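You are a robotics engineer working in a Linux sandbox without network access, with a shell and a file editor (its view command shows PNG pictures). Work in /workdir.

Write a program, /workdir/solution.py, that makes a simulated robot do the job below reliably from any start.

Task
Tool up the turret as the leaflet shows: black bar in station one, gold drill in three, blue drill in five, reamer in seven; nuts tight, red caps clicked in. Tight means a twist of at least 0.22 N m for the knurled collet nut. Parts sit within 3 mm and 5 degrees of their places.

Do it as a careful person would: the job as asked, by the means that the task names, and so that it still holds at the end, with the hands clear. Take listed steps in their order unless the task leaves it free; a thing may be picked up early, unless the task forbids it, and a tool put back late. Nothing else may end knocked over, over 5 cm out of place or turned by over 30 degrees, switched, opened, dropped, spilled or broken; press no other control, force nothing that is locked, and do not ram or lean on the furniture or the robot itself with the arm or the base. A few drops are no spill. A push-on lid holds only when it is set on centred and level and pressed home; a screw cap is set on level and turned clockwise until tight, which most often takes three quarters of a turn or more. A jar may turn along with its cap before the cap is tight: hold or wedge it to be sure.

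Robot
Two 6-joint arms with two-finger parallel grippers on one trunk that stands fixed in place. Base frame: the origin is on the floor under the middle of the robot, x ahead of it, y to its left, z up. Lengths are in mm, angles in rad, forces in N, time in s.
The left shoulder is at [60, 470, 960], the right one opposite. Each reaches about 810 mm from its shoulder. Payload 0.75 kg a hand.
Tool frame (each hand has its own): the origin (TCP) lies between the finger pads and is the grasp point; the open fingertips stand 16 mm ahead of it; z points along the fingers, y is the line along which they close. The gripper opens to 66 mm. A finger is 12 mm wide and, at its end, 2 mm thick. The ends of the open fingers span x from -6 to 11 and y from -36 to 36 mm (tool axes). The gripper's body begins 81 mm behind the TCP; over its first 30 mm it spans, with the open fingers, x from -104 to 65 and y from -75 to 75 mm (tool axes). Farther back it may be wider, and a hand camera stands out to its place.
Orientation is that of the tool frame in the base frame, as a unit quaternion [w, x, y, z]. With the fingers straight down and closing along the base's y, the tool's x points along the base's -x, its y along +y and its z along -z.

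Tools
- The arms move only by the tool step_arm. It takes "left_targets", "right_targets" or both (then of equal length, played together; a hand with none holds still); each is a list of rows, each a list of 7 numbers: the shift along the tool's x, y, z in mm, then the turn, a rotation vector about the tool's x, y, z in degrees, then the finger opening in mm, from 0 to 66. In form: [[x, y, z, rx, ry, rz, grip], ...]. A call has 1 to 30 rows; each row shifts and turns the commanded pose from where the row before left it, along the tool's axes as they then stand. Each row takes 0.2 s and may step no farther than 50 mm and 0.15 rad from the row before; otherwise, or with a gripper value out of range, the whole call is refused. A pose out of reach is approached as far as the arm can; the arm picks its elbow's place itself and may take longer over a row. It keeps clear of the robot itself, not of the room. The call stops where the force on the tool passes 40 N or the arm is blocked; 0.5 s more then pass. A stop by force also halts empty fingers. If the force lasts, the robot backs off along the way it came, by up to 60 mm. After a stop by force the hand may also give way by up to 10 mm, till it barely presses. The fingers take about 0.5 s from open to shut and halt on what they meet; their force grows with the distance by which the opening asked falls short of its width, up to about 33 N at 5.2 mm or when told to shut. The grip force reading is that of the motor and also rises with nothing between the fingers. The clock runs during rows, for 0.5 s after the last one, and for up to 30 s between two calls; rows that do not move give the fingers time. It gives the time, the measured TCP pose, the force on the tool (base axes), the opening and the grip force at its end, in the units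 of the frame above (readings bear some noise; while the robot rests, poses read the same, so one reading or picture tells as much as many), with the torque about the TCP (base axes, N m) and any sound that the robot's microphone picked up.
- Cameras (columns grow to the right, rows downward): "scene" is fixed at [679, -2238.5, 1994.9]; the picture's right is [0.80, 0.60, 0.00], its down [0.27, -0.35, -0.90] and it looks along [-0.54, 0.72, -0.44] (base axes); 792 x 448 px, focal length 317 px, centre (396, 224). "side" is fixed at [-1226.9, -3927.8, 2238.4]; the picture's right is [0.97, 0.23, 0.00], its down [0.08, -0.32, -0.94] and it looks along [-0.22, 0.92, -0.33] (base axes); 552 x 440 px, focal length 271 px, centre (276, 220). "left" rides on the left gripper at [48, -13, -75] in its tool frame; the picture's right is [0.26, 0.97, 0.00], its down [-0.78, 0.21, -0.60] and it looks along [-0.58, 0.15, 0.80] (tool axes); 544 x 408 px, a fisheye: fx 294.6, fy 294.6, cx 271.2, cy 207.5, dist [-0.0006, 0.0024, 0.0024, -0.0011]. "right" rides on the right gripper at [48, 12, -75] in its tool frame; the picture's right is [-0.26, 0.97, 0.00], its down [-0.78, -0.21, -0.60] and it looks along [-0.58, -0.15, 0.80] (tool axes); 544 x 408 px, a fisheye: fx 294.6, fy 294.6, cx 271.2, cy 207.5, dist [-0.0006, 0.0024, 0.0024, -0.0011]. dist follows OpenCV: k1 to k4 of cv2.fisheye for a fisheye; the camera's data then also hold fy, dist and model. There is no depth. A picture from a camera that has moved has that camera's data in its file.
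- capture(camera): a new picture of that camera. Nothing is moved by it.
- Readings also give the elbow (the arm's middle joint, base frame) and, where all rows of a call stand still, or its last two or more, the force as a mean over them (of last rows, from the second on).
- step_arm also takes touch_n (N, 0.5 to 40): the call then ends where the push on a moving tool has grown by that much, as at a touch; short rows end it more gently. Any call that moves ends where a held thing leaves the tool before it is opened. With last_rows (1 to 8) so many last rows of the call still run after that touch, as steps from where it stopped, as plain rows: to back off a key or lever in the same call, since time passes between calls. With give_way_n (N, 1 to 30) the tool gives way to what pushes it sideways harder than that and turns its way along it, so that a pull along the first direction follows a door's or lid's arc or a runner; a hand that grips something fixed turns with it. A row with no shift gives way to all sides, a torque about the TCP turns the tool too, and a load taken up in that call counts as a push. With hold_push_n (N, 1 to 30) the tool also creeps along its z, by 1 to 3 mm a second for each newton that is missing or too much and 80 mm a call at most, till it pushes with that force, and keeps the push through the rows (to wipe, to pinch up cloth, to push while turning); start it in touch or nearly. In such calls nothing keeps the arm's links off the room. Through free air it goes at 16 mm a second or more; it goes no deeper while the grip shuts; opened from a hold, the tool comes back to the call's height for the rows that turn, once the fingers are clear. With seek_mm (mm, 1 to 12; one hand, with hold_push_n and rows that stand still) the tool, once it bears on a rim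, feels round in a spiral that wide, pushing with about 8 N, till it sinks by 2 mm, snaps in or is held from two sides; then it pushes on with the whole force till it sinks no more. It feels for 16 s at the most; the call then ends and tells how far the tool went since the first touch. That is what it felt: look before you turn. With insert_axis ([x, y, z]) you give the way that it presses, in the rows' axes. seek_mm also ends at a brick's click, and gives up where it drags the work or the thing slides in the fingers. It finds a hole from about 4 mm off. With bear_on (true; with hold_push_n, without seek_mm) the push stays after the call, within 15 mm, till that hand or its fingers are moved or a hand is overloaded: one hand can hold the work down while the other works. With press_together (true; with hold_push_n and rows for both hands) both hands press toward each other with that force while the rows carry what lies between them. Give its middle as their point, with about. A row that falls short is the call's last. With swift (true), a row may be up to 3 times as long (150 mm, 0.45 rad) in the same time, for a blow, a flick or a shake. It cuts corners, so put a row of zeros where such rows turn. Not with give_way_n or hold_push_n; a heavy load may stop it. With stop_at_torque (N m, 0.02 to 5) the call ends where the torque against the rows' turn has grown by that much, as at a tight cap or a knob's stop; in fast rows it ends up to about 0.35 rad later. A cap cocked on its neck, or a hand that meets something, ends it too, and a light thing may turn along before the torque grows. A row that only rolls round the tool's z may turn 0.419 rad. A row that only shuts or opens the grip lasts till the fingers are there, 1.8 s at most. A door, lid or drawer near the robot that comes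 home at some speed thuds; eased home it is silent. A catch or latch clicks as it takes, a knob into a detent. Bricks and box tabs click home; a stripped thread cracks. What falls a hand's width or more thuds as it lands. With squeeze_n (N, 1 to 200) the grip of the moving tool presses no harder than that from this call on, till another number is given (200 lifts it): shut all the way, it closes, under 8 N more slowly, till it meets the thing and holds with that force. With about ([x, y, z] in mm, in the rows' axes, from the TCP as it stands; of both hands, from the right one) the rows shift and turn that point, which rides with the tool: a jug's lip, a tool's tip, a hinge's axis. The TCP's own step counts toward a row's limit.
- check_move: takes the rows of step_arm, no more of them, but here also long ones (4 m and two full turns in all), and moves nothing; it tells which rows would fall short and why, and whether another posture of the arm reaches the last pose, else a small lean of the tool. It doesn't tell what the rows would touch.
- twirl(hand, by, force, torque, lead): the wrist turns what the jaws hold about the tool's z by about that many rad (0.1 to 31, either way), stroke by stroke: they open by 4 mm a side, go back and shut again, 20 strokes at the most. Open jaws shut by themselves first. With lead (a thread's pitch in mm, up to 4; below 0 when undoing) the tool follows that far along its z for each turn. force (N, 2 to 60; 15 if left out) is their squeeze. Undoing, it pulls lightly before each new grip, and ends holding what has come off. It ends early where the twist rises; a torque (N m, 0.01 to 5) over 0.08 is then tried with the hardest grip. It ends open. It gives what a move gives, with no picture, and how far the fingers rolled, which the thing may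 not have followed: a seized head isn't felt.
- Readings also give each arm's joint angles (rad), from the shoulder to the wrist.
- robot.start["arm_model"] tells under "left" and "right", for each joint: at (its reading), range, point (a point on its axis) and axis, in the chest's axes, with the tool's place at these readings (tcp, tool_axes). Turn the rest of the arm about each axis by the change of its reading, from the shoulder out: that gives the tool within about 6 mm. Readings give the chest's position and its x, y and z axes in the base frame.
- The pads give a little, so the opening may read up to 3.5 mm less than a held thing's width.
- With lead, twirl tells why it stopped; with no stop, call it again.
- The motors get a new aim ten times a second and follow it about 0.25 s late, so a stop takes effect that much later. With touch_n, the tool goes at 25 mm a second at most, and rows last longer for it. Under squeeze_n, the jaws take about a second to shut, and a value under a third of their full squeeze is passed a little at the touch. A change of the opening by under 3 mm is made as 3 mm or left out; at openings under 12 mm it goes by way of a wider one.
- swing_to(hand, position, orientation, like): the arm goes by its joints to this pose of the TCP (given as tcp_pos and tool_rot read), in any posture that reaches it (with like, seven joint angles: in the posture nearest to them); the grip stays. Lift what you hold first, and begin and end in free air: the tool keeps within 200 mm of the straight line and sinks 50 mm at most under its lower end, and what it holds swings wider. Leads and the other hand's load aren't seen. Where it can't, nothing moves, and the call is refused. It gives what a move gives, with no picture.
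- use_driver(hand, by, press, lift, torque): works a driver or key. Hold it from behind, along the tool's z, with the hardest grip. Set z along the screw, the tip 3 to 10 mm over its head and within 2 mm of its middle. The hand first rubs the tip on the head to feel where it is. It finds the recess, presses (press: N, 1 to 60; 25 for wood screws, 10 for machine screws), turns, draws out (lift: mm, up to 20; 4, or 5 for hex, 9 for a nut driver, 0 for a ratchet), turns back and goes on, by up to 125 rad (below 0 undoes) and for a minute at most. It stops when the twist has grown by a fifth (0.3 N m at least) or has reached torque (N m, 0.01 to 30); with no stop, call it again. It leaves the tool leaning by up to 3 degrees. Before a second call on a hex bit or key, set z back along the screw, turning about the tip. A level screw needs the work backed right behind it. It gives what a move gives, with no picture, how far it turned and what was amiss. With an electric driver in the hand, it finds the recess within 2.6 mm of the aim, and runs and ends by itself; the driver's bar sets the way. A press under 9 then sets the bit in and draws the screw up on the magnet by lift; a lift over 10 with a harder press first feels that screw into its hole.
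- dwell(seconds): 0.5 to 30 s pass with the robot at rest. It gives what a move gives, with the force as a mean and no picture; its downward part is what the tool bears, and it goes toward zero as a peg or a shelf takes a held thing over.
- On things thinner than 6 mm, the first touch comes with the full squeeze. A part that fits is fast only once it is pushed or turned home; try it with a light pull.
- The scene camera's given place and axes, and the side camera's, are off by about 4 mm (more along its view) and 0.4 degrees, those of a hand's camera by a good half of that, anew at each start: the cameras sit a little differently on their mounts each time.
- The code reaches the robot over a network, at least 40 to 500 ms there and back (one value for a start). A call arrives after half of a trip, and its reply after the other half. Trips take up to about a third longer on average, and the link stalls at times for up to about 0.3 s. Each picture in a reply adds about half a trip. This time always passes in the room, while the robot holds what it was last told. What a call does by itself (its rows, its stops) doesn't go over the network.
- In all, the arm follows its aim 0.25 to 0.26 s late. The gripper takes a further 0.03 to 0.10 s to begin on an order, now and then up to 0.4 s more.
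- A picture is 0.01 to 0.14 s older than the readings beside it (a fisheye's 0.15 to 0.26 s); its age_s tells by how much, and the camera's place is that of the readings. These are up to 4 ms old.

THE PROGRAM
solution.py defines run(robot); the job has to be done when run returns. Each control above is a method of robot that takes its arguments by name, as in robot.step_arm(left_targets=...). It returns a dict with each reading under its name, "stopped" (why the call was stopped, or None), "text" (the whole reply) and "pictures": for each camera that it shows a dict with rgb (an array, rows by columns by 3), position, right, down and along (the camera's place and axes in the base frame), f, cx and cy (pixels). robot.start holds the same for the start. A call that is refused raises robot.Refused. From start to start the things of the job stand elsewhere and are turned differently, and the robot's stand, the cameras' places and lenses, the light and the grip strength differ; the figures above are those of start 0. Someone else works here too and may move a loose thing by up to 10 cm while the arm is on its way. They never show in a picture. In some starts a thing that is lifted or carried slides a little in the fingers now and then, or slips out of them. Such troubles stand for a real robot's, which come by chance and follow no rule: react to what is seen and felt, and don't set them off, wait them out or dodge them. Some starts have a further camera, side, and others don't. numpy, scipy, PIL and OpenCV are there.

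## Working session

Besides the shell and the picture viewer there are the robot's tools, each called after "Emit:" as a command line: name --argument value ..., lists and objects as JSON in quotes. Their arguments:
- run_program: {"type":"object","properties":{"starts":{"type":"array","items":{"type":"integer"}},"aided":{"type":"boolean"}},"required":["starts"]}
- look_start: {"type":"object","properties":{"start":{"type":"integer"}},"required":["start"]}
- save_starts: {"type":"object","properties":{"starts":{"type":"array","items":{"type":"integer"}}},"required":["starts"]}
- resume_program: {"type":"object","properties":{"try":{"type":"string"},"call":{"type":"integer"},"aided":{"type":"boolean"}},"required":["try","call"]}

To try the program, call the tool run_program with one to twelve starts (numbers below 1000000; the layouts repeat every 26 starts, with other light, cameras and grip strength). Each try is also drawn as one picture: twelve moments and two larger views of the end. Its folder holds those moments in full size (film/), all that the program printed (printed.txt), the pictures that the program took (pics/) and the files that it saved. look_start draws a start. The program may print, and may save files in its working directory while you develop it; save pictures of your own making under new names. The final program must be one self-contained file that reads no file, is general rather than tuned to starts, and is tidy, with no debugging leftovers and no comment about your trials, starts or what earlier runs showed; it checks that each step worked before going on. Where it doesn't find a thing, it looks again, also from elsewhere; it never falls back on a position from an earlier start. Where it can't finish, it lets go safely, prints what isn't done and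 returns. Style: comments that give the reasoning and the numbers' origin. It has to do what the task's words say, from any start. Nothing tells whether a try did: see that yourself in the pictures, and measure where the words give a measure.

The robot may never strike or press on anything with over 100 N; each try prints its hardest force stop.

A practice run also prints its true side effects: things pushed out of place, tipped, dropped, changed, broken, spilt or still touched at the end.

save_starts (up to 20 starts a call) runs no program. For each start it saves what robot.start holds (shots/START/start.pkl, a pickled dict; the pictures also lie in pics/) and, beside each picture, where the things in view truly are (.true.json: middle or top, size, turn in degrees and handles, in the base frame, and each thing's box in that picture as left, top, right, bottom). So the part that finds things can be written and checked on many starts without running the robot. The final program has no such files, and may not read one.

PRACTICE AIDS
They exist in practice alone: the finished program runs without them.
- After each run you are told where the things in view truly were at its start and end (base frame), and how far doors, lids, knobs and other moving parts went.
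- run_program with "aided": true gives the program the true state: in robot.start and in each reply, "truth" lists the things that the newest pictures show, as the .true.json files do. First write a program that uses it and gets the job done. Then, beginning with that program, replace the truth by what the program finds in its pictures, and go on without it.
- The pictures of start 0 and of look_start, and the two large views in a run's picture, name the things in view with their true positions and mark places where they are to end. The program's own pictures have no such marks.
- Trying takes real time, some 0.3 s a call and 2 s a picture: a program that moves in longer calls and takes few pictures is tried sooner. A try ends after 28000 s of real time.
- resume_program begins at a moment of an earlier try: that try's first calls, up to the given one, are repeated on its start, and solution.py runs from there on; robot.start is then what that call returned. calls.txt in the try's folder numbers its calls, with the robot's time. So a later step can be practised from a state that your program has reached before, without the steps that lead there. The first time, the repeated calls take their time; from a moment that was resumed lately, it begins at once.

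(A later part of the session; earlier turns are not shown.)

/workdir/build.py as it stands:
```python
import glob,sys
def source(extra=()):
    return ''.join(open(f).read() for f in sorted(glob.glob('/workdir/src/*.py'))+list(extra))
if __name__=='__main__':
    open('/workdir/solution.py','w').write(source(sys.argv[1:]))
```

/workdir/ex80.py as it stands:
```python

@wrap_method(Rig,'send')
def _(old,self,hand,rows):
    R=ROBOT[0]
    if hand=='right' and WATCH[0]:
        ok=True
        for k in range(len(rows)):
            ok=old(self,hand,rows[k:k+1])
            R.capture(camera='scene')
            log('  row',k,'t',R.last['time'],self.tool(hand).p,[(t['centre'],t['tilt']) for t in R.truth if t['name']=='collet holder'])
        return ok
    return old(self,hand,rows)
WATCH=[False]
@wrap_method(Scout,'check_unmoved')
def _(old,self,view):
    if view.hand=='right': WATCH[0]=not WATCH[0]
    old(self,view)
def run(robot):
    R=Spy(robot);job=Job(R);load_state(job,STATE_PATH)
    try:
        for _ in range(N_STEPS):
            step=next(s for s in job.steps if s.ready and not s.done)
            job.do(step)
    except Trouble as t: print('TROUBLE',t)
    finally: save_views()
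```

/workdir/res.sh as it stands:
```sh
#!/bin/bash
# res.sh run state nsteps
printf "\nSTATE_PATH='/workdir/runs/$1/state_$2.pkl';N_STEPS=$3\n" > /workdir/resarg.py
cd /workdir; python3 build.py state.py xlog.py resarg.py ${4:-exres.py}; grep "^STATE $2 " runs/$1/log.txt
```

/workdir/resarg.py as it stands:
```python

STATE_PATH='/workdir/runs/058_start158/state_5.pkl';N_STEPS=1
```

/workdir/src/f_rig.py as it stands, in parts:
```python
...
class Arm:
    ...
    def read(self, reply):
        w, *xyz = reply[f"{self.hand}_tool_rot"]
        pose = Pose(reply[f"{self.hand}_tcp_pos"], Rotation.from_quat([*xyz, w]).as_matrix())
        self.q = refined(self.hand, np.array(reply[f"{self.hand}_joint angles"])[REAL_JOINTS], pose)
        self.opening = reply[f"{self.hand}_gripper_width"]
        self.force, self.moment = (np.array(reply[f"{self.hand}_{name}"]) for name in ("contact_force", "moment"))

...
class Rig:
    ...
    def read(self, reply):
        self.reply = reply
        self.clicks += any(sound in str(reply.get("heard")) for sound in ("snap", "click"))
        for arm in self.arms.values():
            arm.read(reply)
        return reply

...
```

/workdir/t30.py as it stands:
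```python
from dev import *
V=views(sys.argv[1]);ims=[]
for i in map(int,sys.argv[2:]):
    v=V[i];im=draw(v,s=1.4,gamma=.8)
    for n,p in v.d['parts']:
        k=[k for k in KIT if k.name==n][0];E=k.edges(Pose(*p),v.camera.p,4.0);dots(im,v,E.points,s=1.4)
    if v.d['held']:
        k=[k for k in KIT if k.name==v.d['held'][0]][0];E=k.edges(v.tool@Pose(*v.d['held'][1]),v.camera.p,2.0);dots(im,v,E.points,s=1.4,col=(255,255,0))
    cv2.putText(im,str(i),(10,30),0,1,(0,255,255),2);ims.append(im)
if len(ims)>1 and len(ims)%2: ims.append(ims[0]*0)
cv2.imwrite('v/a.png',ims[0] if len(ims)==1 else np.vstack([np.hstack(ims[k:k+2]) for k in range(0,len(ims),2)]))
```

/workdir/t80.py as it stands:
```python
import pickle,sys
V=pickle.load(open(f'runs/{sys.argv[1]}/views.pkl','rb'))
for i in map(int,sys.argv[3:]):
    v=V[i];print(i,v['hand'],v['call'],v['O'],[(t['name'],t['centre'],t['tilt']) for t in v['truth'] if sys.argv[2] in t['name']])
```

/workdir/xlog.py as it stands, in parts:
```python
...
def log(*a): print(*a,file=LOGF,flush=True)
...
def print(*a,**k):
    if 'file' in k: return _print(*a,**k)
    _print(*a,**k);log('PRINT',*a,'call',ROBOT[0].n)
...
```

Emit:
resume_program --try "058_start158" --call 329 --aided true

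```text
start 158: the program crashed; ended at 633 s after 43 calls; force stops 4, the hardest at 40 N; side effects: none; picture: runs/059_start158/film.png
truly, at the start (base frame, mm): boring holder middle [509.0, 272.0, 775.0], turned 137.0 degrees; reducing sleeve middle [382.0, -34.0, 759.0], turned -36.0 degrees; boring holder middle [332.0, 98.0, 775.0], turned -17.0 degrees; reducing sleeve middle [640.0, -283.0, 759.0], turned 115.0 degrees; collet holder middle [425.0, 275.0, 778.0], turned 110.0 degrees; spring collet middle [371.0, -624.0, 759.0], turned 98.0 degrees; collet holder middle [640.0, 41.0, 778.0], turned 20.0 degrees; spring collet middle [321.0, -215.0, 759.0], turned -5.0 degrees; twist drill middle [555.0, -322.0, 801.0], turned -90.0 degrees; boring bar middle [555.0, -377.0, 794.0], turned -90.0 degrees; knurled collet nut middle [324.0, -129.0, 753.0], turned -42.0 degrees; knurled collet nut middle [496.0, 7.0, 753.0], turned 62.0 degrees; blanking cap middle [452.0, -599.0, 754.0], turned 71.0 degrees; blanking cap middle [373.0, -226.0, 754.0], turned -40.0 degrees; blanking cap middle [623.0, -396.0, 754.0], turned 7.0 degrees; blanking cap middle [319.0, -511.0, 754.0], turned -50.0 degrees
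truly, at the end (base frame, mm): boring holder middle [509.0, 272.0, 775.0], turned 137.0 degrees; reducing sleeve middle [382.0, -34.0, 759.0], turned -36.0 degrees; boring holder middle [332.0, 98.0, 775.0], turned -17.0 degrees; reducing sleeve middle [640.0, -283.0, 759.0], turned 115.0 degrees; collet holder middle [495.0, -47.0, 804.0], turned -152.0 degrees; collet holder middle [399.0, 66.0, 778.0], turned -55.0 degrees; short spot drill middle [555.0, -487.0, 785.0], turned -90.0 degrees; knurled collet nut middle [324.0, -129.0, 753.0], turned -42.0 degrees; knurled collet nut middle [379.0, 7.0, 753.0], turned 104.0 degrees; blanking cap middle [436.0, -189.0, 802.0], turned 139.0 degrees; blanking cap middle [436.0, -71.0, 802.0], turned 131.0 degrees; blanking cap middle [554.0, -188.0, 802.0], turned -51.0 degrees; blanking cap middle [554.0, -71.0, 802.0], turned 114.0 degrees
Traceback (most recent call last):
  File "solution.py", line 2974, in run
    job.do(step)
    ~~~~~~^^^^^^
  File "solution.py", line 2823, in <lambda>
    setattr(cls,name,lambda self,*a,**k: fn(old,self,*a,**k))
                                         ~~^^^^^^^^^^^^^^^^^
  File "solution.py", line 2946, in _
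    dump_state(self,str(COUNT[0]));COUNT[0]+=1;log('DO',step,step.number,'f',step.failures);old(self,step)
                                                                                            ~~~^^^^^^^^^^^
  File "solution.py", line 2696, in do
    part = self.fetch(step)
  File "solution.py", line 2673, in fetch
    self.move(part, leg)
    ~~~~~~~~~^^^^^^^^^^^
  File "solution.py", line 2577, in move
    self.carry.take(leg.source, leg.taking)
    ~~~~~~~~~~~~~~~^^^^^^^^^^^^^^^^^^^^^^^^
  File "solution.py", line 2823, in <lambda>
    setattr(cls,name,lambda self,*a,**k: fn(old,self,*a,**k))
                                         ~~^^^^^^^^^^^^^^^^^
  File "solution.py", line 2857, in _
    old(self,site,ap)
    ~~~^^^^^^^^^^^^^^
  File "solution.py", line 2087, in take
    rig.set_grip(hand, approach.opening)
    ~~~~~~~~~~~~^^^^^^^^^^^^^^^^^^^^^^^^
  File "solution.py", line 1170, in set_grip
    while not self.send(hand, [arm.row()]):
              ~~~~~~~~~^^^^^^^^^^^^^^^^^^^
  File "solution.py", line 2823, in <lambda>
    setattr(cls,name,lambda self,*a,**k: fn(old,self,*a,**k))
                                         ~~^^^^^^^^^^^^^^^^^
  File "solution.py", line 2961, in _
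    log('  row',k,'t',R.last['time'],self.tool(hand).p,[(t['centre'],t['tilt']) for t in R.truth if t['name']=='collet holder'])
                      ~~~~~~^^^^^^^^
KeyError: 'time'
```

```bash
cd /workdir && sed -i "s/R.last\['time'\]/self.reply['time']/" ex80.py && ./res.sh 058_start158 5 1 ex80.py
```

```text
STATE 5 call 329 t 560.0
```

Emit:
resume_program --try "058_start158" --call 329 --aided true

```text
start 158: the program ran to its end; ended at 644 s after 61 calls; force stops 2, the hardest at 40 N; side effects: none; picture: runs/060_start158/film.png
truly, at the start (base frame, mm): boring holder middle [509.0, 272.0, 775.0], turned 137.0 degrees; reducing sleeve middle [382.0, -34.0, 759.0], turned -36.0 degrees; boring holder middle [332.0, 98.0, 775.0], turned -17.0 degrees; reducing sleeve middle [640.0, -283.0, 759.0], turned 115.0 degrees; collet holder middle [425.0, 275.0, 778.0], turned 110.0 degrees; spring collet middle [371.0, -624.0, 759.0], turned 98.0 degrees; collet holder middle [640.0, 41.0, 778.0], turned 20.0 degrees; spring collet middle [321.0, -215.0, 759.0], turned -5.0 degrees; twist drill middle [555.0, -322.0, 801.0], turned -90.0 degrees; boring bar middle [555.0, -377.0, 794.0], turned -90.0 degrees; knurled collet nut middle [324.0, -129.0, 753.0], turned -42.0 degrees; knurled collet nut middle [496.0, 7.0, 753.0], turned 62.0 degrees; blanking cap middle [452.0, -599.0, 754.0], turned 71.0 degrees; blanking cap middle [373.0, -226.0, 754.0], turned -40.0 degrees; blanking cap middle [623.0, -396.0, 754.0], turned 7.0 degrees; blanking cap middle [319.0, -511.0, 754.0], turned -50.0 degrees
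truly, at the end (base frame, mm): boring holder middle [509.0, 272.0, 775.0], turned 137.0 degrees; reducing sleeve middle [382.0, -34.0, 759.0], turned -36.0 degrees; boring holder middle [371.0, 193.0, 763.0], turned -22.0 degrees; collet holder middle [495.0, -47.0, 804.0], turned -152.0 degrees; collet holder middle [396.0, 67.0, 778.0], turned -54.0 degrees; short spot drill middle [555.0, -487.0, 785.0], turned -90.0 degrees; knurled collet nut middle [324.0, -129.0, 753.0], turned -42.0 degrees; knurled collet nut middle [379.0, 7.0, 753.0], turned 104.0 degrees; blanking cap middle [436.0, -189.0, 802.0], turned 139.0 degrees; blanking cap middle [436.0, -71.0, 802.0], turned 131.0 degrees; blanking cap middle [554.0, -188.0, 802.0], turned -51.0 degrees; blanking cap middle [554.0, -71.0, 802.0], turned 114.0 degrees; leaflet middle [789.0, -135.0, 873.0], turned -91.0 degrees
TROUBLE a boring holder has been moved
```

```bash
cd /workdir && cut -c1-260 runs/060_start158/log.txt | tail -30; python3 t80.py 060_start158 "holder" 3 4 5
```

```text
STATE 0 call 0 t 560.2
DO the collet holder of station 3 3 f 0
TAKE collet holder left lean 50 h65 spin 40 open 48 cost 3.8 [145.4 170.7  -0.3] lift 22.0 call 0 t 560.2
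  confirm v [0, 1] [1, 1] a0.65 c1.00 d [0.  0.2 0. ] T[-0.4  0.1  0.5] t0/0 y20
  look v2 a0.61 n205 dfoot [ 0.5 -0.2  1.2] dax 1.4 corr [ 0.1  0.  -0. ] T[-0.2  0.3  0.1] t1/2 y20
 PUT [-100.  200.    0.] spin 230 cost 0.7 lift 22.0 w 30.2 call 18
      !! 19 stopped in row 4 (left hand): the force on the tool passed its limit at 40 N (the readings are from after the stop); the commanded pose is now the measured one None
      !! 20 stopped in row 4 (left hand): the force on the tool passed its limit at 40 N (the readings are from after the stop); the commanded pose is now the measured one None
  look v3 a0.61 n206 dfoot [1.  1.4 0.6] dax 0.7 corr [ 0.1 -0.2 -0.1] T[ 0.1 -0.5 -0.5] t2/1 y-55
   feel_down False 1.2,0.9,21.8(0) 2.4,0.6,18.4(-2) 3.6,-0.2,13.9(-1) 5.3,-1.5,11.9(-3) 2.2,0.3,6.8(-2) 2.1,-0.1,4.8(-0) 1.4,0.2,2.9(-1) 0.8,-0.8,1.6(-1) 0.9,-1.7,1.6(-2) 0.9,-2.1,1.5(-5) 0.9,-2.1,1.5(-7) 0.9,-2.4,1.5(-10) F [ 7.7 -1.5  9. ] lead [-2.   3.4 -9
   lower None 0.9,-2.4,1.5(-10) F [ 7.7 -1.5  9. ] lead [-2.   3.4 -9.8] call 35
TAKE collet holder right lean 30 h65 spin 60 open 48 cost 0.1 [-100.  200.    0.] lift 22.0 call 39 t 618.6
  row 0 t 631.6 [363.9  26.2 914.3] [([495.0, -47.0, 804.0], 0), ([396.0, 67.0, 778.0], 0)]
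  row 0 t 633.0 [370.1  35.2 901.2] [([495.0, -47.0, 804.0], 0), ([396.0, 67.0, 778.0], 0)]
  row 1 t 634.5 [376.4  42.  889.8] [([495.0, -47.0, 804.0], 0), ([396.0, 67.0, 778.0], 0)]
  row 2 t 635.9 [381.5  48.8 879.7] [([495.0, -47.0, 804.0], 0), ([396.0, 67.0, 778.0], 0)]
  row 3 t 637.5 [387.9  55.  865.6] [([495.0, -47.0, 804.0], 0), ([396.0, 67.0, 778.0], 0)]
  row 4 t 639.0 [394.1  57.7 853.8] [([495.0, -47.0, 804.0], 0), ([396.0, 67.0, 778.0], 0)]
  row 5 t 640.4 [395.   58.6 852.3] [([495.0, -47.0, 804.0], 0), ([396.0, 67.0, 778.0], 0)]
  row 6 t 641.8 [395.   58.3 852.3] [([495.0, -47.0, 804.0], 0), ([396.0, 67.0, 778.0], 0)]
  row 7 t 643.3 [395.   58.2 852.4] [([495.0, -47.0, 804.0], 0), ([396.0, 67.0, 778.0], 0)]
PRINT TROUBLE a boring holder has been moved call 61
3 left 24 [ 495. -130.  740.] [('boring holder', [509.0, 272.0, 775.0], 0), ('boring holder', [332.0, 98.0, 775.0], 0), ('collet holder', [495.0, -47.0, 804.0], 0), ('collet holder', [396.0, 70.0, 799.0], 2)]
4 right 42 [ 495. -130.  740.] [('boring holder', [509.0, 272.0, 775.0], 0), ('boring holder', [371.0, 193.0, 763.0], 90), ('collet holder', [495.0, -47.0, 804.0], 0), ('collet holder', [396.0, 67.0, 778.0], 0)]
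5 right 61 [ 495. -130.  740.] [('boring holder', [509.0, 272.0, 775.0], 0), ('boring holder', [371.0, 193.0, 763.0], 90), ('collet holder', [495.0, -47.0, 804.0], 0), ('collet holder', [396.0, 67.0, 778.0], 0)]
```

```bash
cd /workdir && grep -h -A6 "has been moved\|is not where it was" runs/05[0-8]_start*/log.txt | grep "^PRINT\|^STOCK" | cut -c1-200 | head -70
```

```text
PRINT At the red cap of station 2: a red cap has been moved. call 67
STOCK missing [] odd [('red cap', array([-122.,  -96.,   14.]), 67)] call 105
PRINT At the collet nut of station 3: a collet nut has been moved. call 690
STOCK missing [] odd [] call 728
PRINT At the collet nut of station 3: a collet nut has been moved. call 966
STOCK missing [] odd [] call 1002
PRINT At the red cap of station 4: a red cap has been moved. call 102
STOCK missing [] odd [('spring collet', array([  97., -137.,   19.]), 4), ('red cap', array([-109., -129.,   14.]), 180)] call 140
PRINT At the red cap of station 8: the red cap is not where it was. call 209
STOCK missing [] odd [] call 247
PRINT At the reducing sleeve of station 5: a reducing sleeve has been moved. call 1212
STOCK missing [] odd [] call 1248
PRINT At the collet holder of station 3: a collet holder has been moved. call 251
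STOCK missing [] odd [('collet holder', array([-87., 217.,  23.]), 90)] call 285
PRINT At the collet holder of station 3: a collet holder has been moved. call 371
STOCK missing ['collet holder'] odd [] call 484
PRINT At the collet holder of station 3: the collet holder is not where it was. call 391
STOCK missing ['red cap', 'collet holder', 'reducing sleeve'] odd [] call 499
PRINT At the reducing sleeve of station 1: a reducing sleeve has been moved. call 1175
STOCK missing [] odd [] call 1213
PRINT At the red cap of station 4: a red cap has been moved. call 103
STOCK missing [] odd [('boring holder', array([-17., 517.,  23.]), 90)] call 179
PRINT At the red cap of station 8: the red cap is not where it was. call 211
STOCK missing [] odd [('red cap', array([-180., -274.,   14.]), 69)] call 287
PRINT At the collet holder of station 7: a collet holder has been moved. call 216
STOCK missing [] odd [('collet holder', array([190.,  84.,  22.]), 69)] call 254
PRINT At the red cap of station 8: a red cap has been moved. call 206
STOCK missing [] odd [('boring holder', array([-26., 452.,  35.]), 180)] call 244
PRINT At the red cap of station 4: a red cap has been moved. call 101
STOCK missing [] odd [] call 139
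```

```bash
cd /workdir && ulimit -v 3000000 && python3 t30.py 060_start158 3 4; sed -n '360,375p' runs/060_start158/calls.txt; cat runs/060_start158/calls.txt | wc -l
```

```text
360 607.2 s step_arm
361 608.4 s step_arm
362 609.6 s step_arm
363 610.8 s step_arm
364 612.0 s step_arm
365 613.6 s step_arm
366 615.6 s step_arm
367 617.0 s step_arm
368 618.6 s step_arm
369 624.2 s step_arm
370 630.0 s step_arm
371 630.3 s capture
372 631.6 s step_arm
373 631.9 s capture
374 633.0 s step_arm
375 633.3 s capture
390
```

View /workdir/v/a.png

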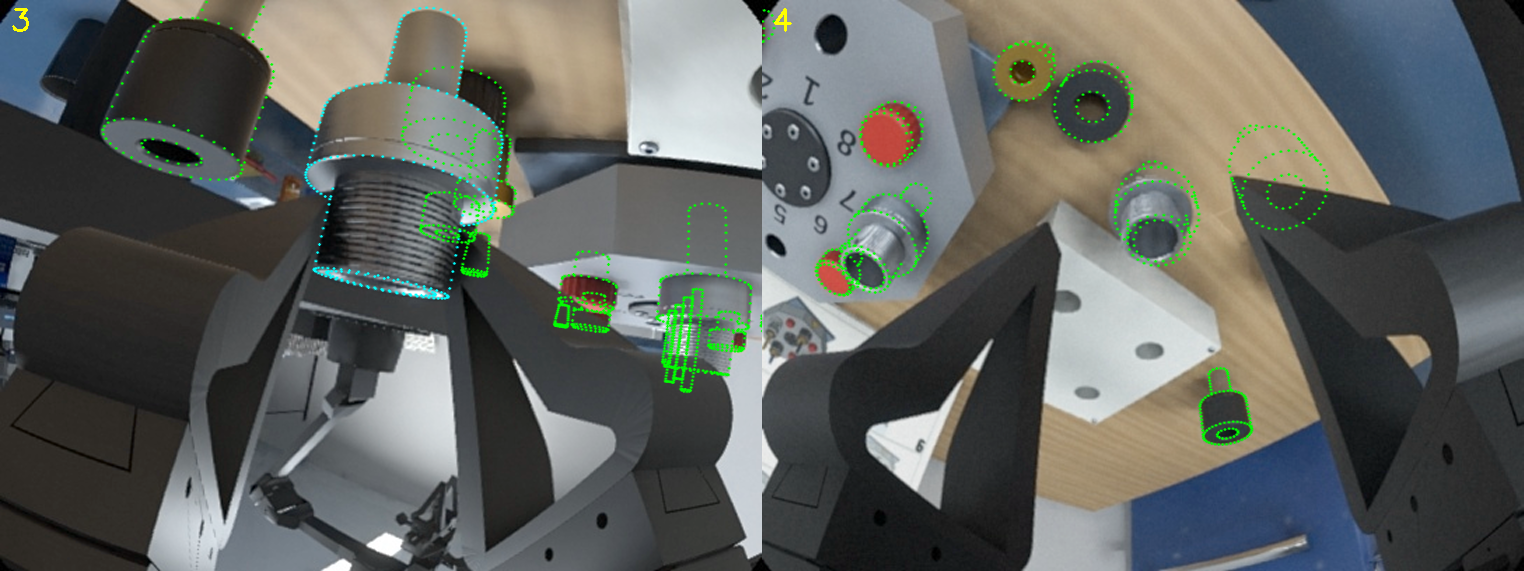

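```bash
cd /workdir && for f in runs/0[3-5][0-9]_start*/log.txt; do n=$(grep -c "left the\|leaves\|no longer\|slip" $f); if [ $n -gt 0 ]; then s=${f#*start}; s=${s%/*}; echo "== $f L$((s%26))"; grep -B2 -A4 "!!.*\(left the\|leaves\|no longer\|slip\)" $f | grep "PUT\|!!\|STOCK" | cut -c1-170; fi; done | head -150
```

```text
== runs/036_start22/log.txt L22
      !! 344 stopped in row 1 (right hand): the held thing left the tool; the commanded pose is now the measured one None
STOCK missing [] odd [('boring holder', array([-26., 451.,  34.]), 178)] call 385
== runs/039_start2/log.txt L2
      !! 1033 stopped in row 3 (right hand): the force on the tool passed its limit at 40 N (the readings are from after the stop); the commanded pose is now the measured
      !! 1035 stopped in row 2 (right hand): the held thing left the tool; the commanded pose is now the measured one None
STOCK missing [] odd [] call 1076
== runs/039_start22/log.txt L22
      !! 334 stopped in row 2 (right hand): the held thing left the tool; the commanded pose is now the measured one None
STOCK missing [] odd [('boring holder', array([-26., 452.,  35.]), 180)] call 375
== runs/039_start7/log.txt L7
      !! 1028 stopped in row 3 (left hand): the force on the tool passed its limit at 40 N (the readings are from after the stop); the commanded pose is now the measured 
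      !! 1030 stopped in row 3 (left hand): the held thing left the tool; the commanded pose is now the measured one None
STOCK missing [] odd [] call 1071
== runs/041_start104/log.txt L0
      !! 1321 stopped in row 2 (right hand): the held thing left the tool; the commanded pose is now the measured one None
STOCK missing [] odd [] call 1360
== runs/044_start107/log.txt L3
      !! 152 stopped in row 1 (left hand): the held thing left the tool; the commanded pose is now the measured one None
== runs/057_start154/log.txt L24
      !! 322 stopped in row 2 (right hand): the held thing left the tool; the commanded pose is now the measured one None
STOCK missing [] odd [('boring holder', array([210., 157.,  41.]), 151)] call 363
== runs/057_start155/log.txt L25
 PUT [ -0.4 -83.   98.8] spin 110 cost 0.6 lift 112.0 w 40.6 call 1047
      !! 1048 stopped in row 7 (right hand): the held thing left the tool; the commanded pose is now the measured one None
STOCK missing [] odd [('collet nut', array([-82., 122.,  21.]), 90)] call 1089
      !! 1419 stopped in row 2 (left hand): the held thing left the tool; the commanded pose is now the measured one None
STOCK missing [] odd [('boring holder', array([193.,  46.,  23.]), 90)] call 1460
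== runs/058_start176/log.txt L20
      !! 598 stopped in row 1 (left hand): the held thing left the tool; the commanded pose is now the measured one None
STOCK missing [] odd [] call 639
== runs/058_start180/log.txt L24
 PUT [  0.9 -82.7  75.5] spin 40 cost 0.0 lift 47.0 w 23.2 call 383
      !! 384 stopped in row 4 (right hand): the held thing left the tool; the commanded pose is now the measured one thud
      !! 385 None thud, thud, thud, thud
== runs/058_start181/log.txt L25
 PUT [ 0.3 82.4 98.3] spin 320 cost 0.0 lift 102.0 w 41.3 call 610
      !! 611 stopped in row 4 (left hand): the held thing left the tool; the commanded pose is now the measured one None
STOCK missing [] odd [] call 652
 PUT [-83.    0.   25.5] spin 320 cost 0.2 lift 62.0 w 44.2 call 1202
      !! 1203 stopped in row 6 (left hand): the held thing left the tool; the commanded pose is now the measured one None
STOCK missing [] odd [] call 1244
 PUT [-83.    0.   25.5] spin 315 cost 0.1 lift 62.0 w 45.0 call 1263
      !! 1264 stopped in row 10 (left hand): the held thing left the tool; the commanded pose is now the measured one thud
STOCK missing [] odd [('boring holder', array([174.,  -6.,  22.]), 81)] call 1305
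```

```bash
cd /workdir && for s in 057_start155 058_start180 058_start181 058_start176 057_start154; do echo == $s; grep -B5 "held thing left" runs/$s/log.txt | cut -c1-190; done
```

```text
== 057_start155
DO the collet nut of station 3 3 f 0
TAKE collet nut right lean 40 h15 spin 170 open 58 cost 2.6 [-97.8 155.1  -0.1] lift 22.0 call 1029 t 1573.3
  confirm v [138, 139] [1, 1] a0.71 c1.00 d [ 0.7  0.6 -0.2] T[-0.9 -0.7  0.4] t0/0 y-101
  look v140 a0.79 n110 dfoot [0.6 0.4 0. ] dax 0.3 corr [0.1 0.2 0.8] T[-0.6  0.3  1.1] t1/1 y-101
 PUT [ -0.4 -83.   98.8] spin 110 cost 0.6 lift 112.0 w 40.6 call 1047
      !! 1048 stopped in row 7 (right hand): the held thing left the tool; the commanded pose is now the measured one None
PRINT At the collet nut of station 3: the right arm was stopped in row 7 (right hand): the held thing left the tool; the commanded pose is now the measured one. call 1048
--
 AT the boring holder of station 5 v [177] a0.78 c1.00 n169 [ 1.   0.5 25.4] home True T[-0.7 -0.3  0.6] t0/1 y-156 t 2279.1
STATE 16 call 1405 t 2279.1
DO the boring holder of station 1 1 f 0
TAKE boring holder left lean 30 h54 spin 140 open 62 cost 0.9 [132.2 134.3  -0.4] lift 22.0 call 1405 t 2279.1
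  confirm v [178, 179] [1, 0] a0.77 c1.00 d [-0.   0.3  0.1] T[-0.1  0.4  0.3] t0/0 y-104
      !! 1419 stopped in row 2 (left hand): the held thing left the tool; the commanded pose is now the measured one None
PRINT At the boring holder of station 1: the left arm was stopped in row 2 (left hand): the held thing left the tool; the commanded pose is now the measured one. call 1419
== 058_start180
DO the spring collet of station 3 3 f 1
TAKE spring collet right lean 30 h36 spin 70 open 40 cost 0.3 [-177.7 -353.1   -0. ] lift 22.0 call 370 t 586.2
  confirm v [83, 84] [1, 1] a0.65 c1.00 d [-0.1  0.3  0.2] T[-0.2 -0.3 -0.2] t0/0 y-170
  look v85 a0.69 n93 dfoot [ 0.8 -1.1  0.4] dax 2.0 corr [ 0.2  0.3 -0.3] T[ 0.5 -0.5 -1. ] t1/2 y-170
 PUT [  0.9 -82.7  75.5] spin 40 cost 0.0 lift 47.0 w 23.2 call 383
      !! 384 stopped in row 4 (right hand): the held thing left the tool; the commanded pose is now the measured one thud
PRINT At the spring collet of station 3: the right arm was stopped in row 4 (right hand): the held thing left the tool; the commanded pose is now the measured one. call 384
== 058_start181
DO the collet nut of station 7 7 f 0
TAKE collet nut left lean 30 h15 spin 210 open 58 cost 0.4 [-170.   111.6    0.2] lift 22.0 call 594 t 843.5
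  confirm v [102, 103] [1, 1] a0.72 c1.00 d [ 0.   0.2 -0.2] T[0.  0.2 0.1] t0/0 y-88
  look v104 a0.63 n109 dfoot [-0.1 -0.3  0.7] dax 0.8 corr [-0.1  0.1  0.1] T[-0.5 -0.7  0.1] t0/1 y-89
 PUT [ 0.3 82.4 98.3] spin 320 cost 0.0 lift 102.0 w 41.3 call 610
      !! 611 stopped in row 4 (left hand): the held thing left the tool; the commanded pose is now the measured one None
PRINT At the collet nut of station 7: the left arm was stopped in row 4 (left hand): the held thing left the tool; the commanded pose is now the measured one. call 611
--
DO the boring holder of station 1 1 f 0
TAKE boring holder left lean 30 h54 spin 130 open 62 cost 1.0 [132.  134.3  -0.4] lift 22.0 call 1183 t 1864.9
  confirm v [148, 149] [1, 1] a0.76 c1.00 d [ 0.3 -0.1 -0.2] T[-0.3 -0.2  0.5] t0/0 y-104
  look v150(free) a0.69 n149 dfoot [ 0.5 -0.3  0.6] dax 1.5 corr [-0. -0.  0.] T[-1.  -0.3  0.4] t1/2 y-102
 PUT [-83.    0.   25.5] spin 320 cost 0.2 lift 62.0 w 44.2 call 1202
      !! 1203 stopped in row 6 (left hand): the held thing left the tool; the commanded pose is now the measured one None
PRINT At the boring holder of station 1: the left arm was stopped in row 6 (left hand): the held thing left the tool; the commanded pose is now the measured one. call 1203
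--
DO the boring holder of station 1 1 f 1
TAKE boring holder left lean 30 h67 spin 120 open 62 cost 0.8 [130.9 133.5  -0.6] lift 22.0 call 1244 t 1955.7
  confirm v [169, 170] [1, 1] a0.77 c1.00 d [ 0.2 -0.2 -0. ] T[-0.1  0.7  0.6] t0/0 y-110
  look v171(free) a0.79 n160 dfoot [ 1.9 -0.8  0.4] dax 2.3 corr [-0.  0.  0.] T[-1.   0.3  0.6] t2/3 y-109
 PUT [-83.    0.   25.5] spin 315 cost 0.1 lift 62.0 w 45.0 call 1263
      !! 1264 stopped in row 10 (left hand): the held thing left the tool; the commanded pose is now the measured one thud
PRINT At the boring holder of station 1: the left arm was stopped in row 10 (left hand): the held thing left the tool; the commanded pose is now the measured one. call 1264
== 058_start176
 AT the gold drill of station 3 v [120] a0.55 c1.00 n94 [-0.4 -0.7 76.3] home True T[ 0.4 -0.3 -0.3] t0/0 y-51 t 832.2
STATE 12 call 582 t 832.2
DO the collet nut of station 7 7 f 0
TAKE collet nut left lean 30 h15 spin 40 open 58 cost 0.4 [-159.8  -11.8    0.3] lift 22.0 call 582 t 832.2
  confirm v [121, 122] [1, 1] a0.76 c1.00 d [ 0.1 -0.7 -0.4] T[-0.3  0.5  0.3] t0/0 y-135
      !! 598 stopped in row 1 (left hand): the held thing left the tool; the commanded pose is now the measured one None
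PRINT At the collet nut of station 7: the left arm was stopped in row 1 (left hand): the held thing left the tool; the commanded pose is now the measured one. call 598
== 057_start154
 AT the collet holder of station 7 v [72] a0.65 c1.00 n209 [ 0.5  0.  25.7] home True T[-0.5  0.4  0.5] t0/1 y-12 t 512.2
STATE 6 call 306 t 512.2
DO the collet holder of station 3 3 f 0
TAKE collet holder right lean 30 h65 spin 210 open 48 cost 0.0 [-151.7   68.7    0.2] lift 22.0 call 306 t 512.2
  confirm v [73, 74] [1, 1] a0.66 c1.00 d [-0.1  0.6 -0.6] T[-0.2 -0.3  0.6] t0/0 y-142
      !! 322 stopped in row 2 (right hand): the held thing left the tool; the commanded pose is now the measured one None
PRINT At the collet holder of station 3: the right arm was stopped in row 2 (right hand): the held thing left the tool; the commanded pose is now the measured one. call 322
```

```bash
cd /workdir && for f in runs/05[3-8]_start*/log.txt; do s=${f#*start}; s=${s%/*}; echo "$f L$((s%26)) $(awk '/^ PUT/{p=1;next} p&&/^  look/{match($0,/dax [0-9.]+/);d=substr($0,RSTART+4,RLENGTH-4)+0; match($0,/dfoot \[[^]]*\]/); t=substr($0,RSTART+7,RLENGTH-8); n=split(t,a," "); m=sqrt(a[1]^2+a[2]^2+a[3]^2); if(d>4||m>3) printf "(%.1fmm %.0fdeg) ",m,d; p=0}' $f)"; done
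```

```text
runs/053_start105/log.txt L1 
runs/054_start105/log.txt L1 
runs/055_start107/log.txt L3 
runs/056_start107/log.txt L3 
runs/057_start132/log.txt L2 
runs/057_start133/log.txt L3 
runs/057_start137/log.txt L7 
runs/057_start143/log.txt L13 
runs/057_start145/log.txt L15 
runs/057_start147/log.txt L17 (3.6mm 3deg) 
runs/057_start148/log.txt L18 
runs/057_start149/log.txt L19 (10.1mm 8deg) (6.3mm 5deg) 
runs/057_start151/log.txt L21 (1.3mm 4deg) 
runs/057_start153/log.txt L23 (1.4mm 5deg) 
runs/057_start154/log.txt L24 
runs/057_start155/log.txt L25 (4.7mm 3deg) 
runs/058_start156/log.txt L0 
runs/058_start157/log.txt L1 
runs/058_start158/log.txt L2 (3.3mm 3deg) 
runs/058_start159/log.txt L3 (28.8mm 25deg) 
runs/058_start161/log.txt L5 (7.2mm 2deg) (4.4mm 1deg) 
runs/058_start165/log.txt L9 
runs/058_start166/log.txt L10 
runs/058_start175/log.txt L19 
runs/058_start176/log.txt L20 (4.1mm 0deg) 
runs/058_start178/log.txt L22 
runs/058_start180/log.txt L24 (7.3mm 20deg) 
runs/058_start181/log.txt L25 (15.5mm 1deg) (4.2mm 1deg) 
```

```bash
cd /workdir && grep -v "feel_down\|lower\|swing got\|wedge\|click_in\|^REVIEW" runs/058_start159/log.txt | awk '/^STATE 4 /,/^STATE 13 /' | cut -c1-175 | sed 's/stopped in row/row/; s/the force on the tool passed its limit at 40 N.*/F40/' | head -150
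```

```text
STATE 4 call 213 t 310.2
DO the collet holder of station 7 7 f 0
TAKE collet holder left lean 30 h65 spin 310 open 48 cost 0.2 [-180.6  325.2   -0.9] lift 22.0 call 213 t 310.2
  confirm v [48, 49] [1, 0] a0.71 c1.00 d [-0.7 -0.5  1.4] T[-0.7 -0.7 -0.3] t0/0 y-130
  look v50(free) a0.73 n180 dfoot [ 0.9 -0.6  0.9] dax 1.2 corr [ 0. -0.  0.] T[-0.5 -0.8 -1.2] t1/1 y-131
 PUT [ 0.  83.  25.5] spin 310 cost 0.1 lift 62.0 w 31.3 call 228
  look v51 a0.59 n186 dfoot [-0.7  0.6 -1.2] dax 1.5 corr [-0.1  0.2  0.2] T[-0.5 -0.1  0.9] t0/2 y-24
 AT the collet holder of station 7 v [52] a0.59 c1.00 n213 [ 0.4 -0.2 25.7] home True T[-0.5  0.1  0.6] t0/0 y-25 t 368.2
STATE 5 call 257 t 368.2
DO the collet holder of station 3 3 f 0
TAKE collet holder left lean 50 h65 spin 40 open 48 cost 1.8 [114.5 109.   -0.1] lift 27.0 call 257 t 368.2
  confirm v [53, 54] [1, 1] a0.67 c1.00 d [ 0.2 -0.1 -0.2] T[0.3 0.2 0.5] t0/0 y-146
  look v55 a0.60 n208 dfoot [ 1.3 -2.6  0.7] dax 1.5 corr [0.3 0.1 0.2] T[-0.8  0.7  0.5] t1/2 y-146
 PUT [  0.  -83.   25.5] spin 290 cost 2.8 lift 62.0 w 31.1 call 273
  look v56 a0.57 n204 dfoot [-0.8  2.   0.6] dax 1.2 corr [-0.2  0.3  0.5] T[-0.2  0.1 -0.4] t1/1 y-153
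      !! 295 row 1 (left hand): F40
PRINT At the collet holder of station 3: the collet holder does not come up. call 302
      !! 304 row 1 (left hand): F40
      !! 311 row 1 (left hand): F40
PRINT Putting down the collet holder: the collet holder does not come up. call 315
      !! 317 row 1 (left hand): F40
      !! 323 row 1 (left hand): F40
PRINT Putting down the collet holder: the collet holder does not come up. call 326
      !! 330 row 1 (left hand): F40
      !! 335 row 1 (left hand): F40
PRINT Putting down the collet holder: the collet holder does not come up. call 337
STOCK missing [] odd [('collet holder', array([   3., -235.,   39.]), 16)] call 386
STATE 6 call 386 t 518.2
DO the collet holder of station 3 3 f 1
TAKE collet holder right lean 30 h65 spin 0 open 48 cost 0.1 [  -6.9 -232.2    2.7] lift 42.0 call 386 t 518.2
  confirm v [75, 76] [1, 1] a0.08 c0.94 d [-4.  -1.9  1. ] T[ 11.7 143.9  61.1] t0/21 y-144
PRINT At the collet holder of station 3: the collet holder is not where it was. call 391
STOCK missing ['red cap', 'collet holder', 'reducing sleeve'] odd [] call 499
STATE 7 call 499 t 752.2
DO the red cap of station 4 4 f 0
PRINT At the red cap of station 4: there is no way to fetch it. call 499
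STOCK missing [] odd [('red cap', array([ 59., -60.,  61.]), 3)] call 538
STATE 8 call 538 t 836.5
DO the red cap of station 4 4 f 1
ASIDE collet holder
TAKE collet holder right lean 30 h65 spin 170 open 48 cost 0.0 [ 14.4 -93.   62.1] lift 22.0 call 538 t 836.5
  confirm v [146, 147] [1, 1] a0.63 c1.00 d [ 0.3  0.  -0.5] T[-0.7 -0.   0.7] t0/0 y-144
  look v148 a0.63 n181 dfoot [1.7 0.4 0.1] dax 0.7 corr [ 0.1 -0.1  0.3] T[-0.2 -1.3  0.8] t0/1 y-145
 PUT [ -80. -300.   22.] spin 240 cost 0.1 lift 22.0 w 31.3 call 555
  look v149 a0.67 n182 dfoot [-0.   0.4  0.8] dax 0.3 corr [-0.1  0.1  0.1] T[-0.  -0.7 -1.1] t0/0 y62
ASIDE True
TAKE red cap right lean 40 h26 spin 180 open 46 cost 1.2 [ 59.8 -58.8  47.5] lift 37.0 call 571 t 905.4
  confirm v [150, 151] [1, 1] a0.65 c1.00 d [-0.5  1.2  0.9] T[-0.1 -0.9 -0.1] t0/2 y148
      !! 588 None pop
  look v152 a0.54 n90 dfoot [-0.2 -0.9  0.3] dax 5.2 corr [-0.1  0.4  0.1] T[-0.9 -0.6 -0.6] t0/1 y147
 PUT [ 58.7 -58.7  47.5] spin 20 cost 0.8 lift 37.0 w 28.3 call 590
  look v153 a0.54 n90 dfoot [-0.1  0.1 -0. ] dax 0.2 corr [-0.1  0.  -0.6] T[-1.2 -0.7 -1. ] t1/1 y152
      !! 608 None snap
 AT the red cap of station 4 v [154] a0.62 c1.00 n108 [-0.3 -0.4 48.9] home True T[ 0.5  0.  -0.7] t0/1 y152 t 951.7
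STATE 9 call 613 t 951.7
DO the collet holder of station 3 3 f 2
TAKE collet holder right lean 30 h65 spin 240 open 48 cost 0.1 [ -80. -300.   22.] lift 22.0 call 613 t 951.7
  confirm v [155, 156] [1, 1] a0.66 c1.00 d [0.2 0.2 0.3] T[-0.2 -0.2 -0. ] t0/0 y62
  look v157 a0.66 n183 dfoot [0.7 0.2 0.1] dax 0.6 corr [-0.   0.1 -0. ] T[-0.1 -0.1 -0.4] t1/1 y62
 PUT [  0.  -83.   25.5] spin 35 cost 0.0 lift 62.0 w 31.3 call 629
  look v158 a0.59 n184 dfoot [-0.1  0.1 -0.9] dax 0.7 corr [-0.1 -0.   0.2] T[-0.7 -0.6  0.6] t0/1 y-143
 AT the collet holder of station 3 v [159] a0.63 c1.00 n213 [-0.1  0.3 25.2] home True T[-0.2 -0.6  1.1] t0/1 y-141 t 1002.3
STATE 10 call 653 t 1002.3
DO the spring collet of station 7 7 f 0
TAKE spring collet right lean 60 h36 spin 60 open 40 cost 1.1 [  82.3 -444.3   -0.2] lift 22.0 call 653 t 1002.3
  confirm v [160, 161] [1, 1] a0.61 c1.00 d [0.2 0.1 0.2] T[0.5 0.2 0.1] t0/0 y-170
  look v162 a0.57 n98 dfoot [ 0.4  2.5 -6.9] dax 2.9 corr [-0.1 -0.2  0.2] T[ 0.3 -0.2 -0.2] t2/3 y-165
 PUT [ 0.7 82.9 76.2] spin 30 cost 4.7 lift 47.0 w 22.5 call 667
  look v163 a0.64 n98 dfoot [-0.1 -0.1 -0.6] dax 1.2 corr [ 0.1  0.2 -0. ] T[-0.8 -0.8  0.1] t3/1 y170
  mouth [-0.7  0.2 -0.2] a0.64 T[ 0.2 -0.   0.8] t0/0 y-25
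 AT the spring collet of station 7 v [164] a0.59 c1.00 n86 [ 0.1  0.9 75.8] home True T[0.  0.2 0.2] t0/0 y170 t 1054.8
STATE 11 call 691 t 1054.8
DO the spring collet of station 3 3 f 0
TAKE spring collet right lean 40 h36 spin 140 open 40 cost 2.7 [ 209.4 -369.8   -0.3] lift 22.0 call 691 t 1054.8
  confirm v [165, 166] [0, 0] a0.63 c1.00 d [ 0.9 -0.1  0.3] T[-0.3 -0.1  0.1] t0/0 y109
  look v167(free) a0.60 n96 dfoot [2.4 0.1 0. ] dax 1.2 corr [0. 0. 0.] T[-0.4 -0.8 -0.1] t0/1 y109
 PUT [  0.6 -82.1  75.7] spin 10 cost 0.5 lift 47.0 w 23.0 call 705
  look v168 a0.63 n96 dfoot [-1.  -0.3  0.2] dax 0.5 corr [0.1 0.5 0.1] T[ 0.2 -0.2 -0.4] t1/1 y112
  mouth [ 0.  -0.3  0. ] a0.60 T[-0.2 -0.3  1.1] t0/1 y-141
 AT the spring collet of station 3 v [169] a0.59 c1.00 n89 [ 0.2  0.9 75.8] home True T[-0.1  0.2  0.2] t0/0 y113 t 1099.2
STATE 12 call 726 t 1099.2
DO the reamer of station 7 7 f 0
TAKE reamer right lean 60 h52 spin 170 open 28 cost 1.3 [  61.2 -302.5    4.3] lift 52.0 call 726 t 1099.2
  confirm v [170, 171] [1, 1] a0.68 c1.00 d [-0.3  0.3 -0.5] T[-0.5  0.2  1.2] t0/0 y-90
  look v172(free) a0.57 n77 dfoot [-1.4  0.1  1.2] dax 2.8 corr [-0.  0.  0.] T[-0.1 -0.8 -0.1] t0/3 y-91
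 PUT [-0.1 83.7 75.8] spin 30 cost 4.3 lift 62.0 w 10.8 call 741
  look v173 a0.71 n75 dfoot [1.1 0.8 1.1] dax 0.9 corr [ 0.1  0.3 -0. ] T[-0.7 -0.9 -1.1] t3/1 y-42
  mouth [0. 0. 0.] a0.00 T[0.  0.2 0.2] t0/0 y170
 AT the reamer of station 7 v [174] a0.75 c1.00 n74 [-0.3  0.6 75.4] home True T[0.4 0.3 0.6] t0/0 y-42 t 1149.3
STATE 13 call 765 t 1149.3
```

```bash
cd /workdir && awk '/^STATE 5 /,/^STATE 6 /' runs/058_start159/log.txt | grep "feel_down\|lower" | cut -c1-900; cat t73.py; python3 t73.py runs/058_start159 294 304
```

```text
   feel_down True 0.1,1.9,19.6(0) 0.5,1.3,14.6(-0) 0.4,1.5,7.5(2) -1.8,0.6,2.2(3) -1.5,0.4,-0.1(-0) -0.6,-0.6,-1.5(-1) 0.2,-0.2,-3.4(-1) 0.1,-0.3,-5.7(-0) F [-11.4   9.4  -1. ] lead [0. 0. 0.] call 285
   lower None 0.1,-0.3,30.8(0) 0.8,-1.1,22.2(-1) 1.6,-2.8,20.7(-8) 2.8,-5.4,20.0(-18) 2.9,-5.7,19.8(-20) 3.2,-6.5,19.6(-23) 3.6,-7.3,18.8(-25) F [-18.5  19.4  14.6] lead [ -1.2   4.6 -25.3] call 291
   lower None 5.3,-7.6,69.3(0) 10.0,-11.0,73.2(-14) 12.0,-12.8,74.4(-25) 13.2,-13.6,67.3(-28) 14.9,-15.3,62.7(-5) 17.0,-17.6,62.7(-15) 19.5,-21.0,62.8(-25) 21.6,-24.4,62.9(-35) F [-4.2  4.1 12.7] lead [ -4.7   8.1 -34.9] call 344
from dev import *
S=pickle.load(open(f'runs/{sys.argv[1]}/servo.pkl','rb'));a,b=map(int,sys.argv[2:4])
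np.set_printoptions(precision=1)
for s in S:
    if a<=s['call']<=b:
        h=s['hand'];p0,g,p=(forward(h,s[k]).p for k in('q0','goal','q'))
        print(s['call'],'z0 %.0f'%p0[2],'want',g-p0,'got',p-p0,'dq want',((s['goal']-s['q0'])*1e3).round()[[1,2,4]],'got',((s['q']-s['q0'])*1e3).round()[[1,2,4]],'q',s['q'][[1,2,4]].round(2).tolist(),'F',s['F'].round())Traceback (most recent call last):
  File "/workdir/t73.py", line 2, in <module>
    S=pickle.load(open(f'runs/{sys.argv[1]}/servo.pkl','rb'));a,b=map(int,sys.argv[2:4])
                  ~~~~^^^^^^^^^^^^^^^^^^^^^^^^^^^^^^^^^^^^^^
FileNotFoundError: [Errno 2] No such file or directory: 'runs/runs/058_start159/servo.pkl'
```

```bash
cd /workdir && python3 t73.py 058_start159 274 316
```

```text
275 z0 835 want [-114.9 -188.4   59.4] got [-114.4 -188.4   61.7] dq want [   9. -229.   33.] got [   8. -239.   41.] q [0.99, 0.7, 0.74] F [-10.  12.  -3.]
276 z0 897 want [-0.3 -0.   0.2] got [2.8 1.3 2. ] dq want [-2.  6. -3.] got [-1.  3. -5.] q [0.99, 0.7, 0.73] F [ 15. -15.  -4.]
277 z0 899 want [ -3.5  -1.5 -11.8] got [-3.1 -2.  -9.9] dq want [  9.  19. -19.] got [  9.  12. -16.] q [1.0, 0.72, 0.72] F [ 2. -3.  0.]
293 z0 851 want [0.2 0.1 8. ] got [-0.1  0.2  2.4] dq want [-10.  -6.  14.] got [  2. -19.  20.] q [1.09, 0.65, 0.7] F [-5.  6. -9.]
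294 z0 854 want [ 1.3 -1.2  7.8] got [ 0.5 -0.1  1.3] dq want [-14.  12. -15.] got [-2.  6. -5.] q [1.09, 0.66, 0.7] F [ 25. -21. -10.]
296 z0 855 want [ 1.  -1.2  8.1] got [-1.   0.9 -2.2] dq want [-14.   5.  -9.] got [-1.  5.  1.] q [1.09, 0.66, 0.7] F [-11.   9.  -7.]
297 z0 853 want [ 2.1 -2.4  7.9] got [ 0.9 -0.8  0.3] dq want [ -8.   3. -18.] got [ -2.  10. -17.] q [1.08, 0.67, 0.68] F [ 20. -18.  -6.]
298 z0 853 want [ 1.2 -1.5  8. ] got [ 0.1 -0.   0.1] dq want [-7. -7.  1.] got [ 1. -1.  1.] q [1.09, 0.67, 0.68] F [  4.  -2. -11.]
299 z0 853 want [ 1.1 -1.5  8. ] got [-0.2 -0.1 -0. ] dq want [-8. -6. -1.] got [-1.  1. -0.] q [1.08, 0.67, 0.68] F [ 18. -17. -14.]
300 z0 853 want [ 1.4 -1.5  8. ] got [-0.  -0.5  0.2] dq want [-7. -7. -1.] got [ 1. -3. -0.] q [1.09, 0.67, 0.68] F [  1.   1. -16.]
301 z0 853 want [ 1.4 -1.   7.9] got [-0.3  0.1 -0. ] dq want [-8. -4.  0.] got [-0. -1.  2.] q [1.09, 0.67, 0.68] F [ 14. -15. -18.]
302 z0 853 want [ 1.7 -1.1  7.8] got [ 0.8 -0.3  1.7] dq want [-8. -3. -3.] got [-0.  1. -2.] q [1.08, 0.67, 0.68] F [ 19. -20. -19.]
303 z0 855 want [0.2 0.1 8. ] got [ 0.1 -0.2  1.3] dq want [-10.  -7.  14.] got [-0. -3.  3.] q [1.08, 0.67, 0.68] F [ 21. -21. -23.]
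305 z0 856 want [ 1.3 -1.   8. ] got [-0.2 -0.   0.2] dq want [-10.  -3.  -1.] got [-1.  1. -0.] q [1.08, 0.67, 0.68] F [ 15. -13.  -6.]
306 z0 856 want [ 1.7 -1.2  7.9] got [-0.1 -0.   0.1] dq want [-8. -4. -3.] got [-0. -0.  1.] q [1.08, 0.67, 0.68] F [ 10. -11.  -9.]
307 z0 857 want [ 1.8 -1.2  7.9] got [ 0.1 -0.1  0.2] dq want [-8. -4. -4.] got [ 0. -1.  0.] q [1.08, 0.67, 0.69] F [  7.  -7. -10.]
308 z0 857 want [ 1.8 -1.1  7.9] got [ 0.5 -0.8  0.7] dq want [-8. -3. -3.] got [ -1.   5. -11.] q [1.08, 0.67, 0.67] F [ 26. -25. -12.]
309 z0 857 want [ 1.1 -0.2  8. ] got [-0.1 -0.1  0.6] dq want [-8. -9. 10.] got [ 0. -4.  4.] q [1.08, 0.67, 0.68] F [  8.  -7. -15.]
310 z0 858 want [ 1.2 -0.1  7.9] got [-0.  -0.1  0.8] dq want [-9. -5.  6.] got [-1. -2.  2.] q [1.08, 0.67, 0.68] F [ 18. -19. -21.]
312 z0 859 want [1.3 0.  7.9] got [-0.8  0.4  0.1] dq want [-9. -4.  6.] got [-1. -1.  8.] q [1.08, 0.67, 0.69] F [-2. -0. -6.]
313 z0 859 want [ 2.1 -0.5  7.9] got [0.4 0.3 0.2] dq want [-9. -3. -2.] got [-0.  0. -0.] q [1.08, 0.67, 0.69] F [ 11. -10.  -8.]
314 z0 859 want [ 1.7 -0.8  7.9] got [ 0.3 -0.2  0.5] dq want [-9. -3. -2.] got [-0. -0. -2.] q [1.08, 0.67, 0.69] F [ 17. -18. -10.]
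315 z0 860 want [ 1.4 -0.5  7.9] got [0.3 0.1 2.4] dq want [-9. -3.  1.] got [-1. -6.  7.] q [1.08, 0.66, 0.69] F [ 20. -19. -10.]
316 z0 862 want [0.3 0.1 8. ] got [ 0.  -0.   0.2] dq want [-9. -8. 15.] got [-0. -0.  0.] q [1.08, 0.66, 0.69] F [ 25. -24. -16.]
```

```bash
cd /workdir && cat > t81.py <<'E'
import re,glob,sys
for f in sorted(glob.glob('runs/0[4-9]*/log.txt')):
    L=open(f).read().split('\n');kind=None
    for i,l in enumerate(L):
        if l.startswith('TAKE'): kind=' '.join(l.split()[1:4])
        if l.startswith('   lower') and i+1<len(L):
            m=re.findall(r'(-?[\d.]+),(-?[\d.]+),(-?[\d.]+)\((-?\d+)\)',l)
            if m and float(m[-1][2])>5 and 'cap' not in kind and 'nut' not in kind:
                print(f[5:17],kind,m[-1],'|',L[i+1][:12],re.findall(r'home \w+',L[i+1]))
E
python3 t81.py
```

```text
041_start109 boring holder left ('6.4', '-4.0', '10.6', '-17') |       !! 995 []
041_start109 boring holder left ('4.1', '-3.3', '15.0', '-27') |   look v180  []Traceback (most recent call last):
  File "/workdir/t81.py", line 8, in <module>
    if m and float(m[-1][2])>5 and 'cap' not in kind and 'nut' not in kind:
                                   ^^^^^^^^^^^^^^^^^
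TypeError: argument of type 'NoneType' is not iterable
```

```bash
cd /workdir && sed -i "s/kind=None/kind=''/" t81.py && python3 t81.py
```

```text
041_start109 boring holder left ('6.4', '-4.0', '10.6', '-17') |       !! 995 []
041_start109 boring holder left ('4.1', '-3.3', '15.0', '-27') |   look v180  []
042_start107  ('0.0', '0.0', '31.2', '-31') | JT 20 80 spi []
044_start107 chuck with the ('0.0', '0.0', '55.4', '-29') | TAKE chuck w []
048_start107 chuck with the ('0.0', '0.0', '21.2', '-25') | TAKE chuck w []
048_start107 chuck with the ('0.0', '0.0', '8.7', '-26') | TAKE chuck w []
048_start107 chuck with the ('0.0', '0.0', '16.5', '-16') | TAKE chuck w []
049_start107 chuck with the ('0.0', '0.0', '7.6', '-25') | TAKE chuck w []
049_start107 chuck with the ('0.0', '0.0', '20.8', '-20') |  []
057_start143 boring holder left ('5.0', '-6.1', '22.7', '-17') |   look v131  []
057_start147 collet holder right ('0.0', '0.0', '16.3', '-31') | REVIEW red2  []
057_start148 boring holder left ('7.7', '-4.3', '14.3', '-20') |       !! 934 []
057_start149 reducing sleeve right ('3.7', '2.2', '8.7', '-15') |   look v207  []
057_start155 collet holder left ('1.5', '-4.4', '7.0', '-21') |       !! 294 []
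057_start155 gold drill right ('11.4', '8.4', '27.2', '-24') |   look v101  []
057_start155 gold drill right ('12.2', '11.1', '24.9', '-25') |   look v102  []
057_start155 gold drill right ('12.9', '9.6', '23.0', '-23') |   look v103  []
057_start155 gold drill right ('13.3', '10.0', '21.8', '-22') | PRINT At the []
057_start155 gold drill right ('1.8', '8.2', '10.9', '-17') |   look v106  []
057_start155 gold drill right ('2.6', '1.4', '14.4', '-14') |   look v107  []
057_start155 gold drill right ('3.1', '1.0', '14.9', '-15') |   look v108  []
057_start155 gold drill right ('2.9', '0.9', '15.0', '-15') | PRINT Puttin []
058_start159 collet holder left ('3.6', '-7.3', '18.8', '-25') |       !! 295 []
058_start159 collet holder left ('21.6', '-24.4', '62.9', '-35') | REVIEW red2  []
058_start159 blue drill left ('10.2', '-6.1', '5.7', '-26') |  AT the blue ['home True']
058_start180 boring holder left ('-0.1', '-2.0', '5.7', '-17') | REVIEW red2  []
058_start181 reamer right lean ('5.4', '10.9', '11.0', '-19') |   look v93 a []
058_start181 reamer right lean ('5.1', '9.0', '8.2', '-17') |   look v95 a []
```

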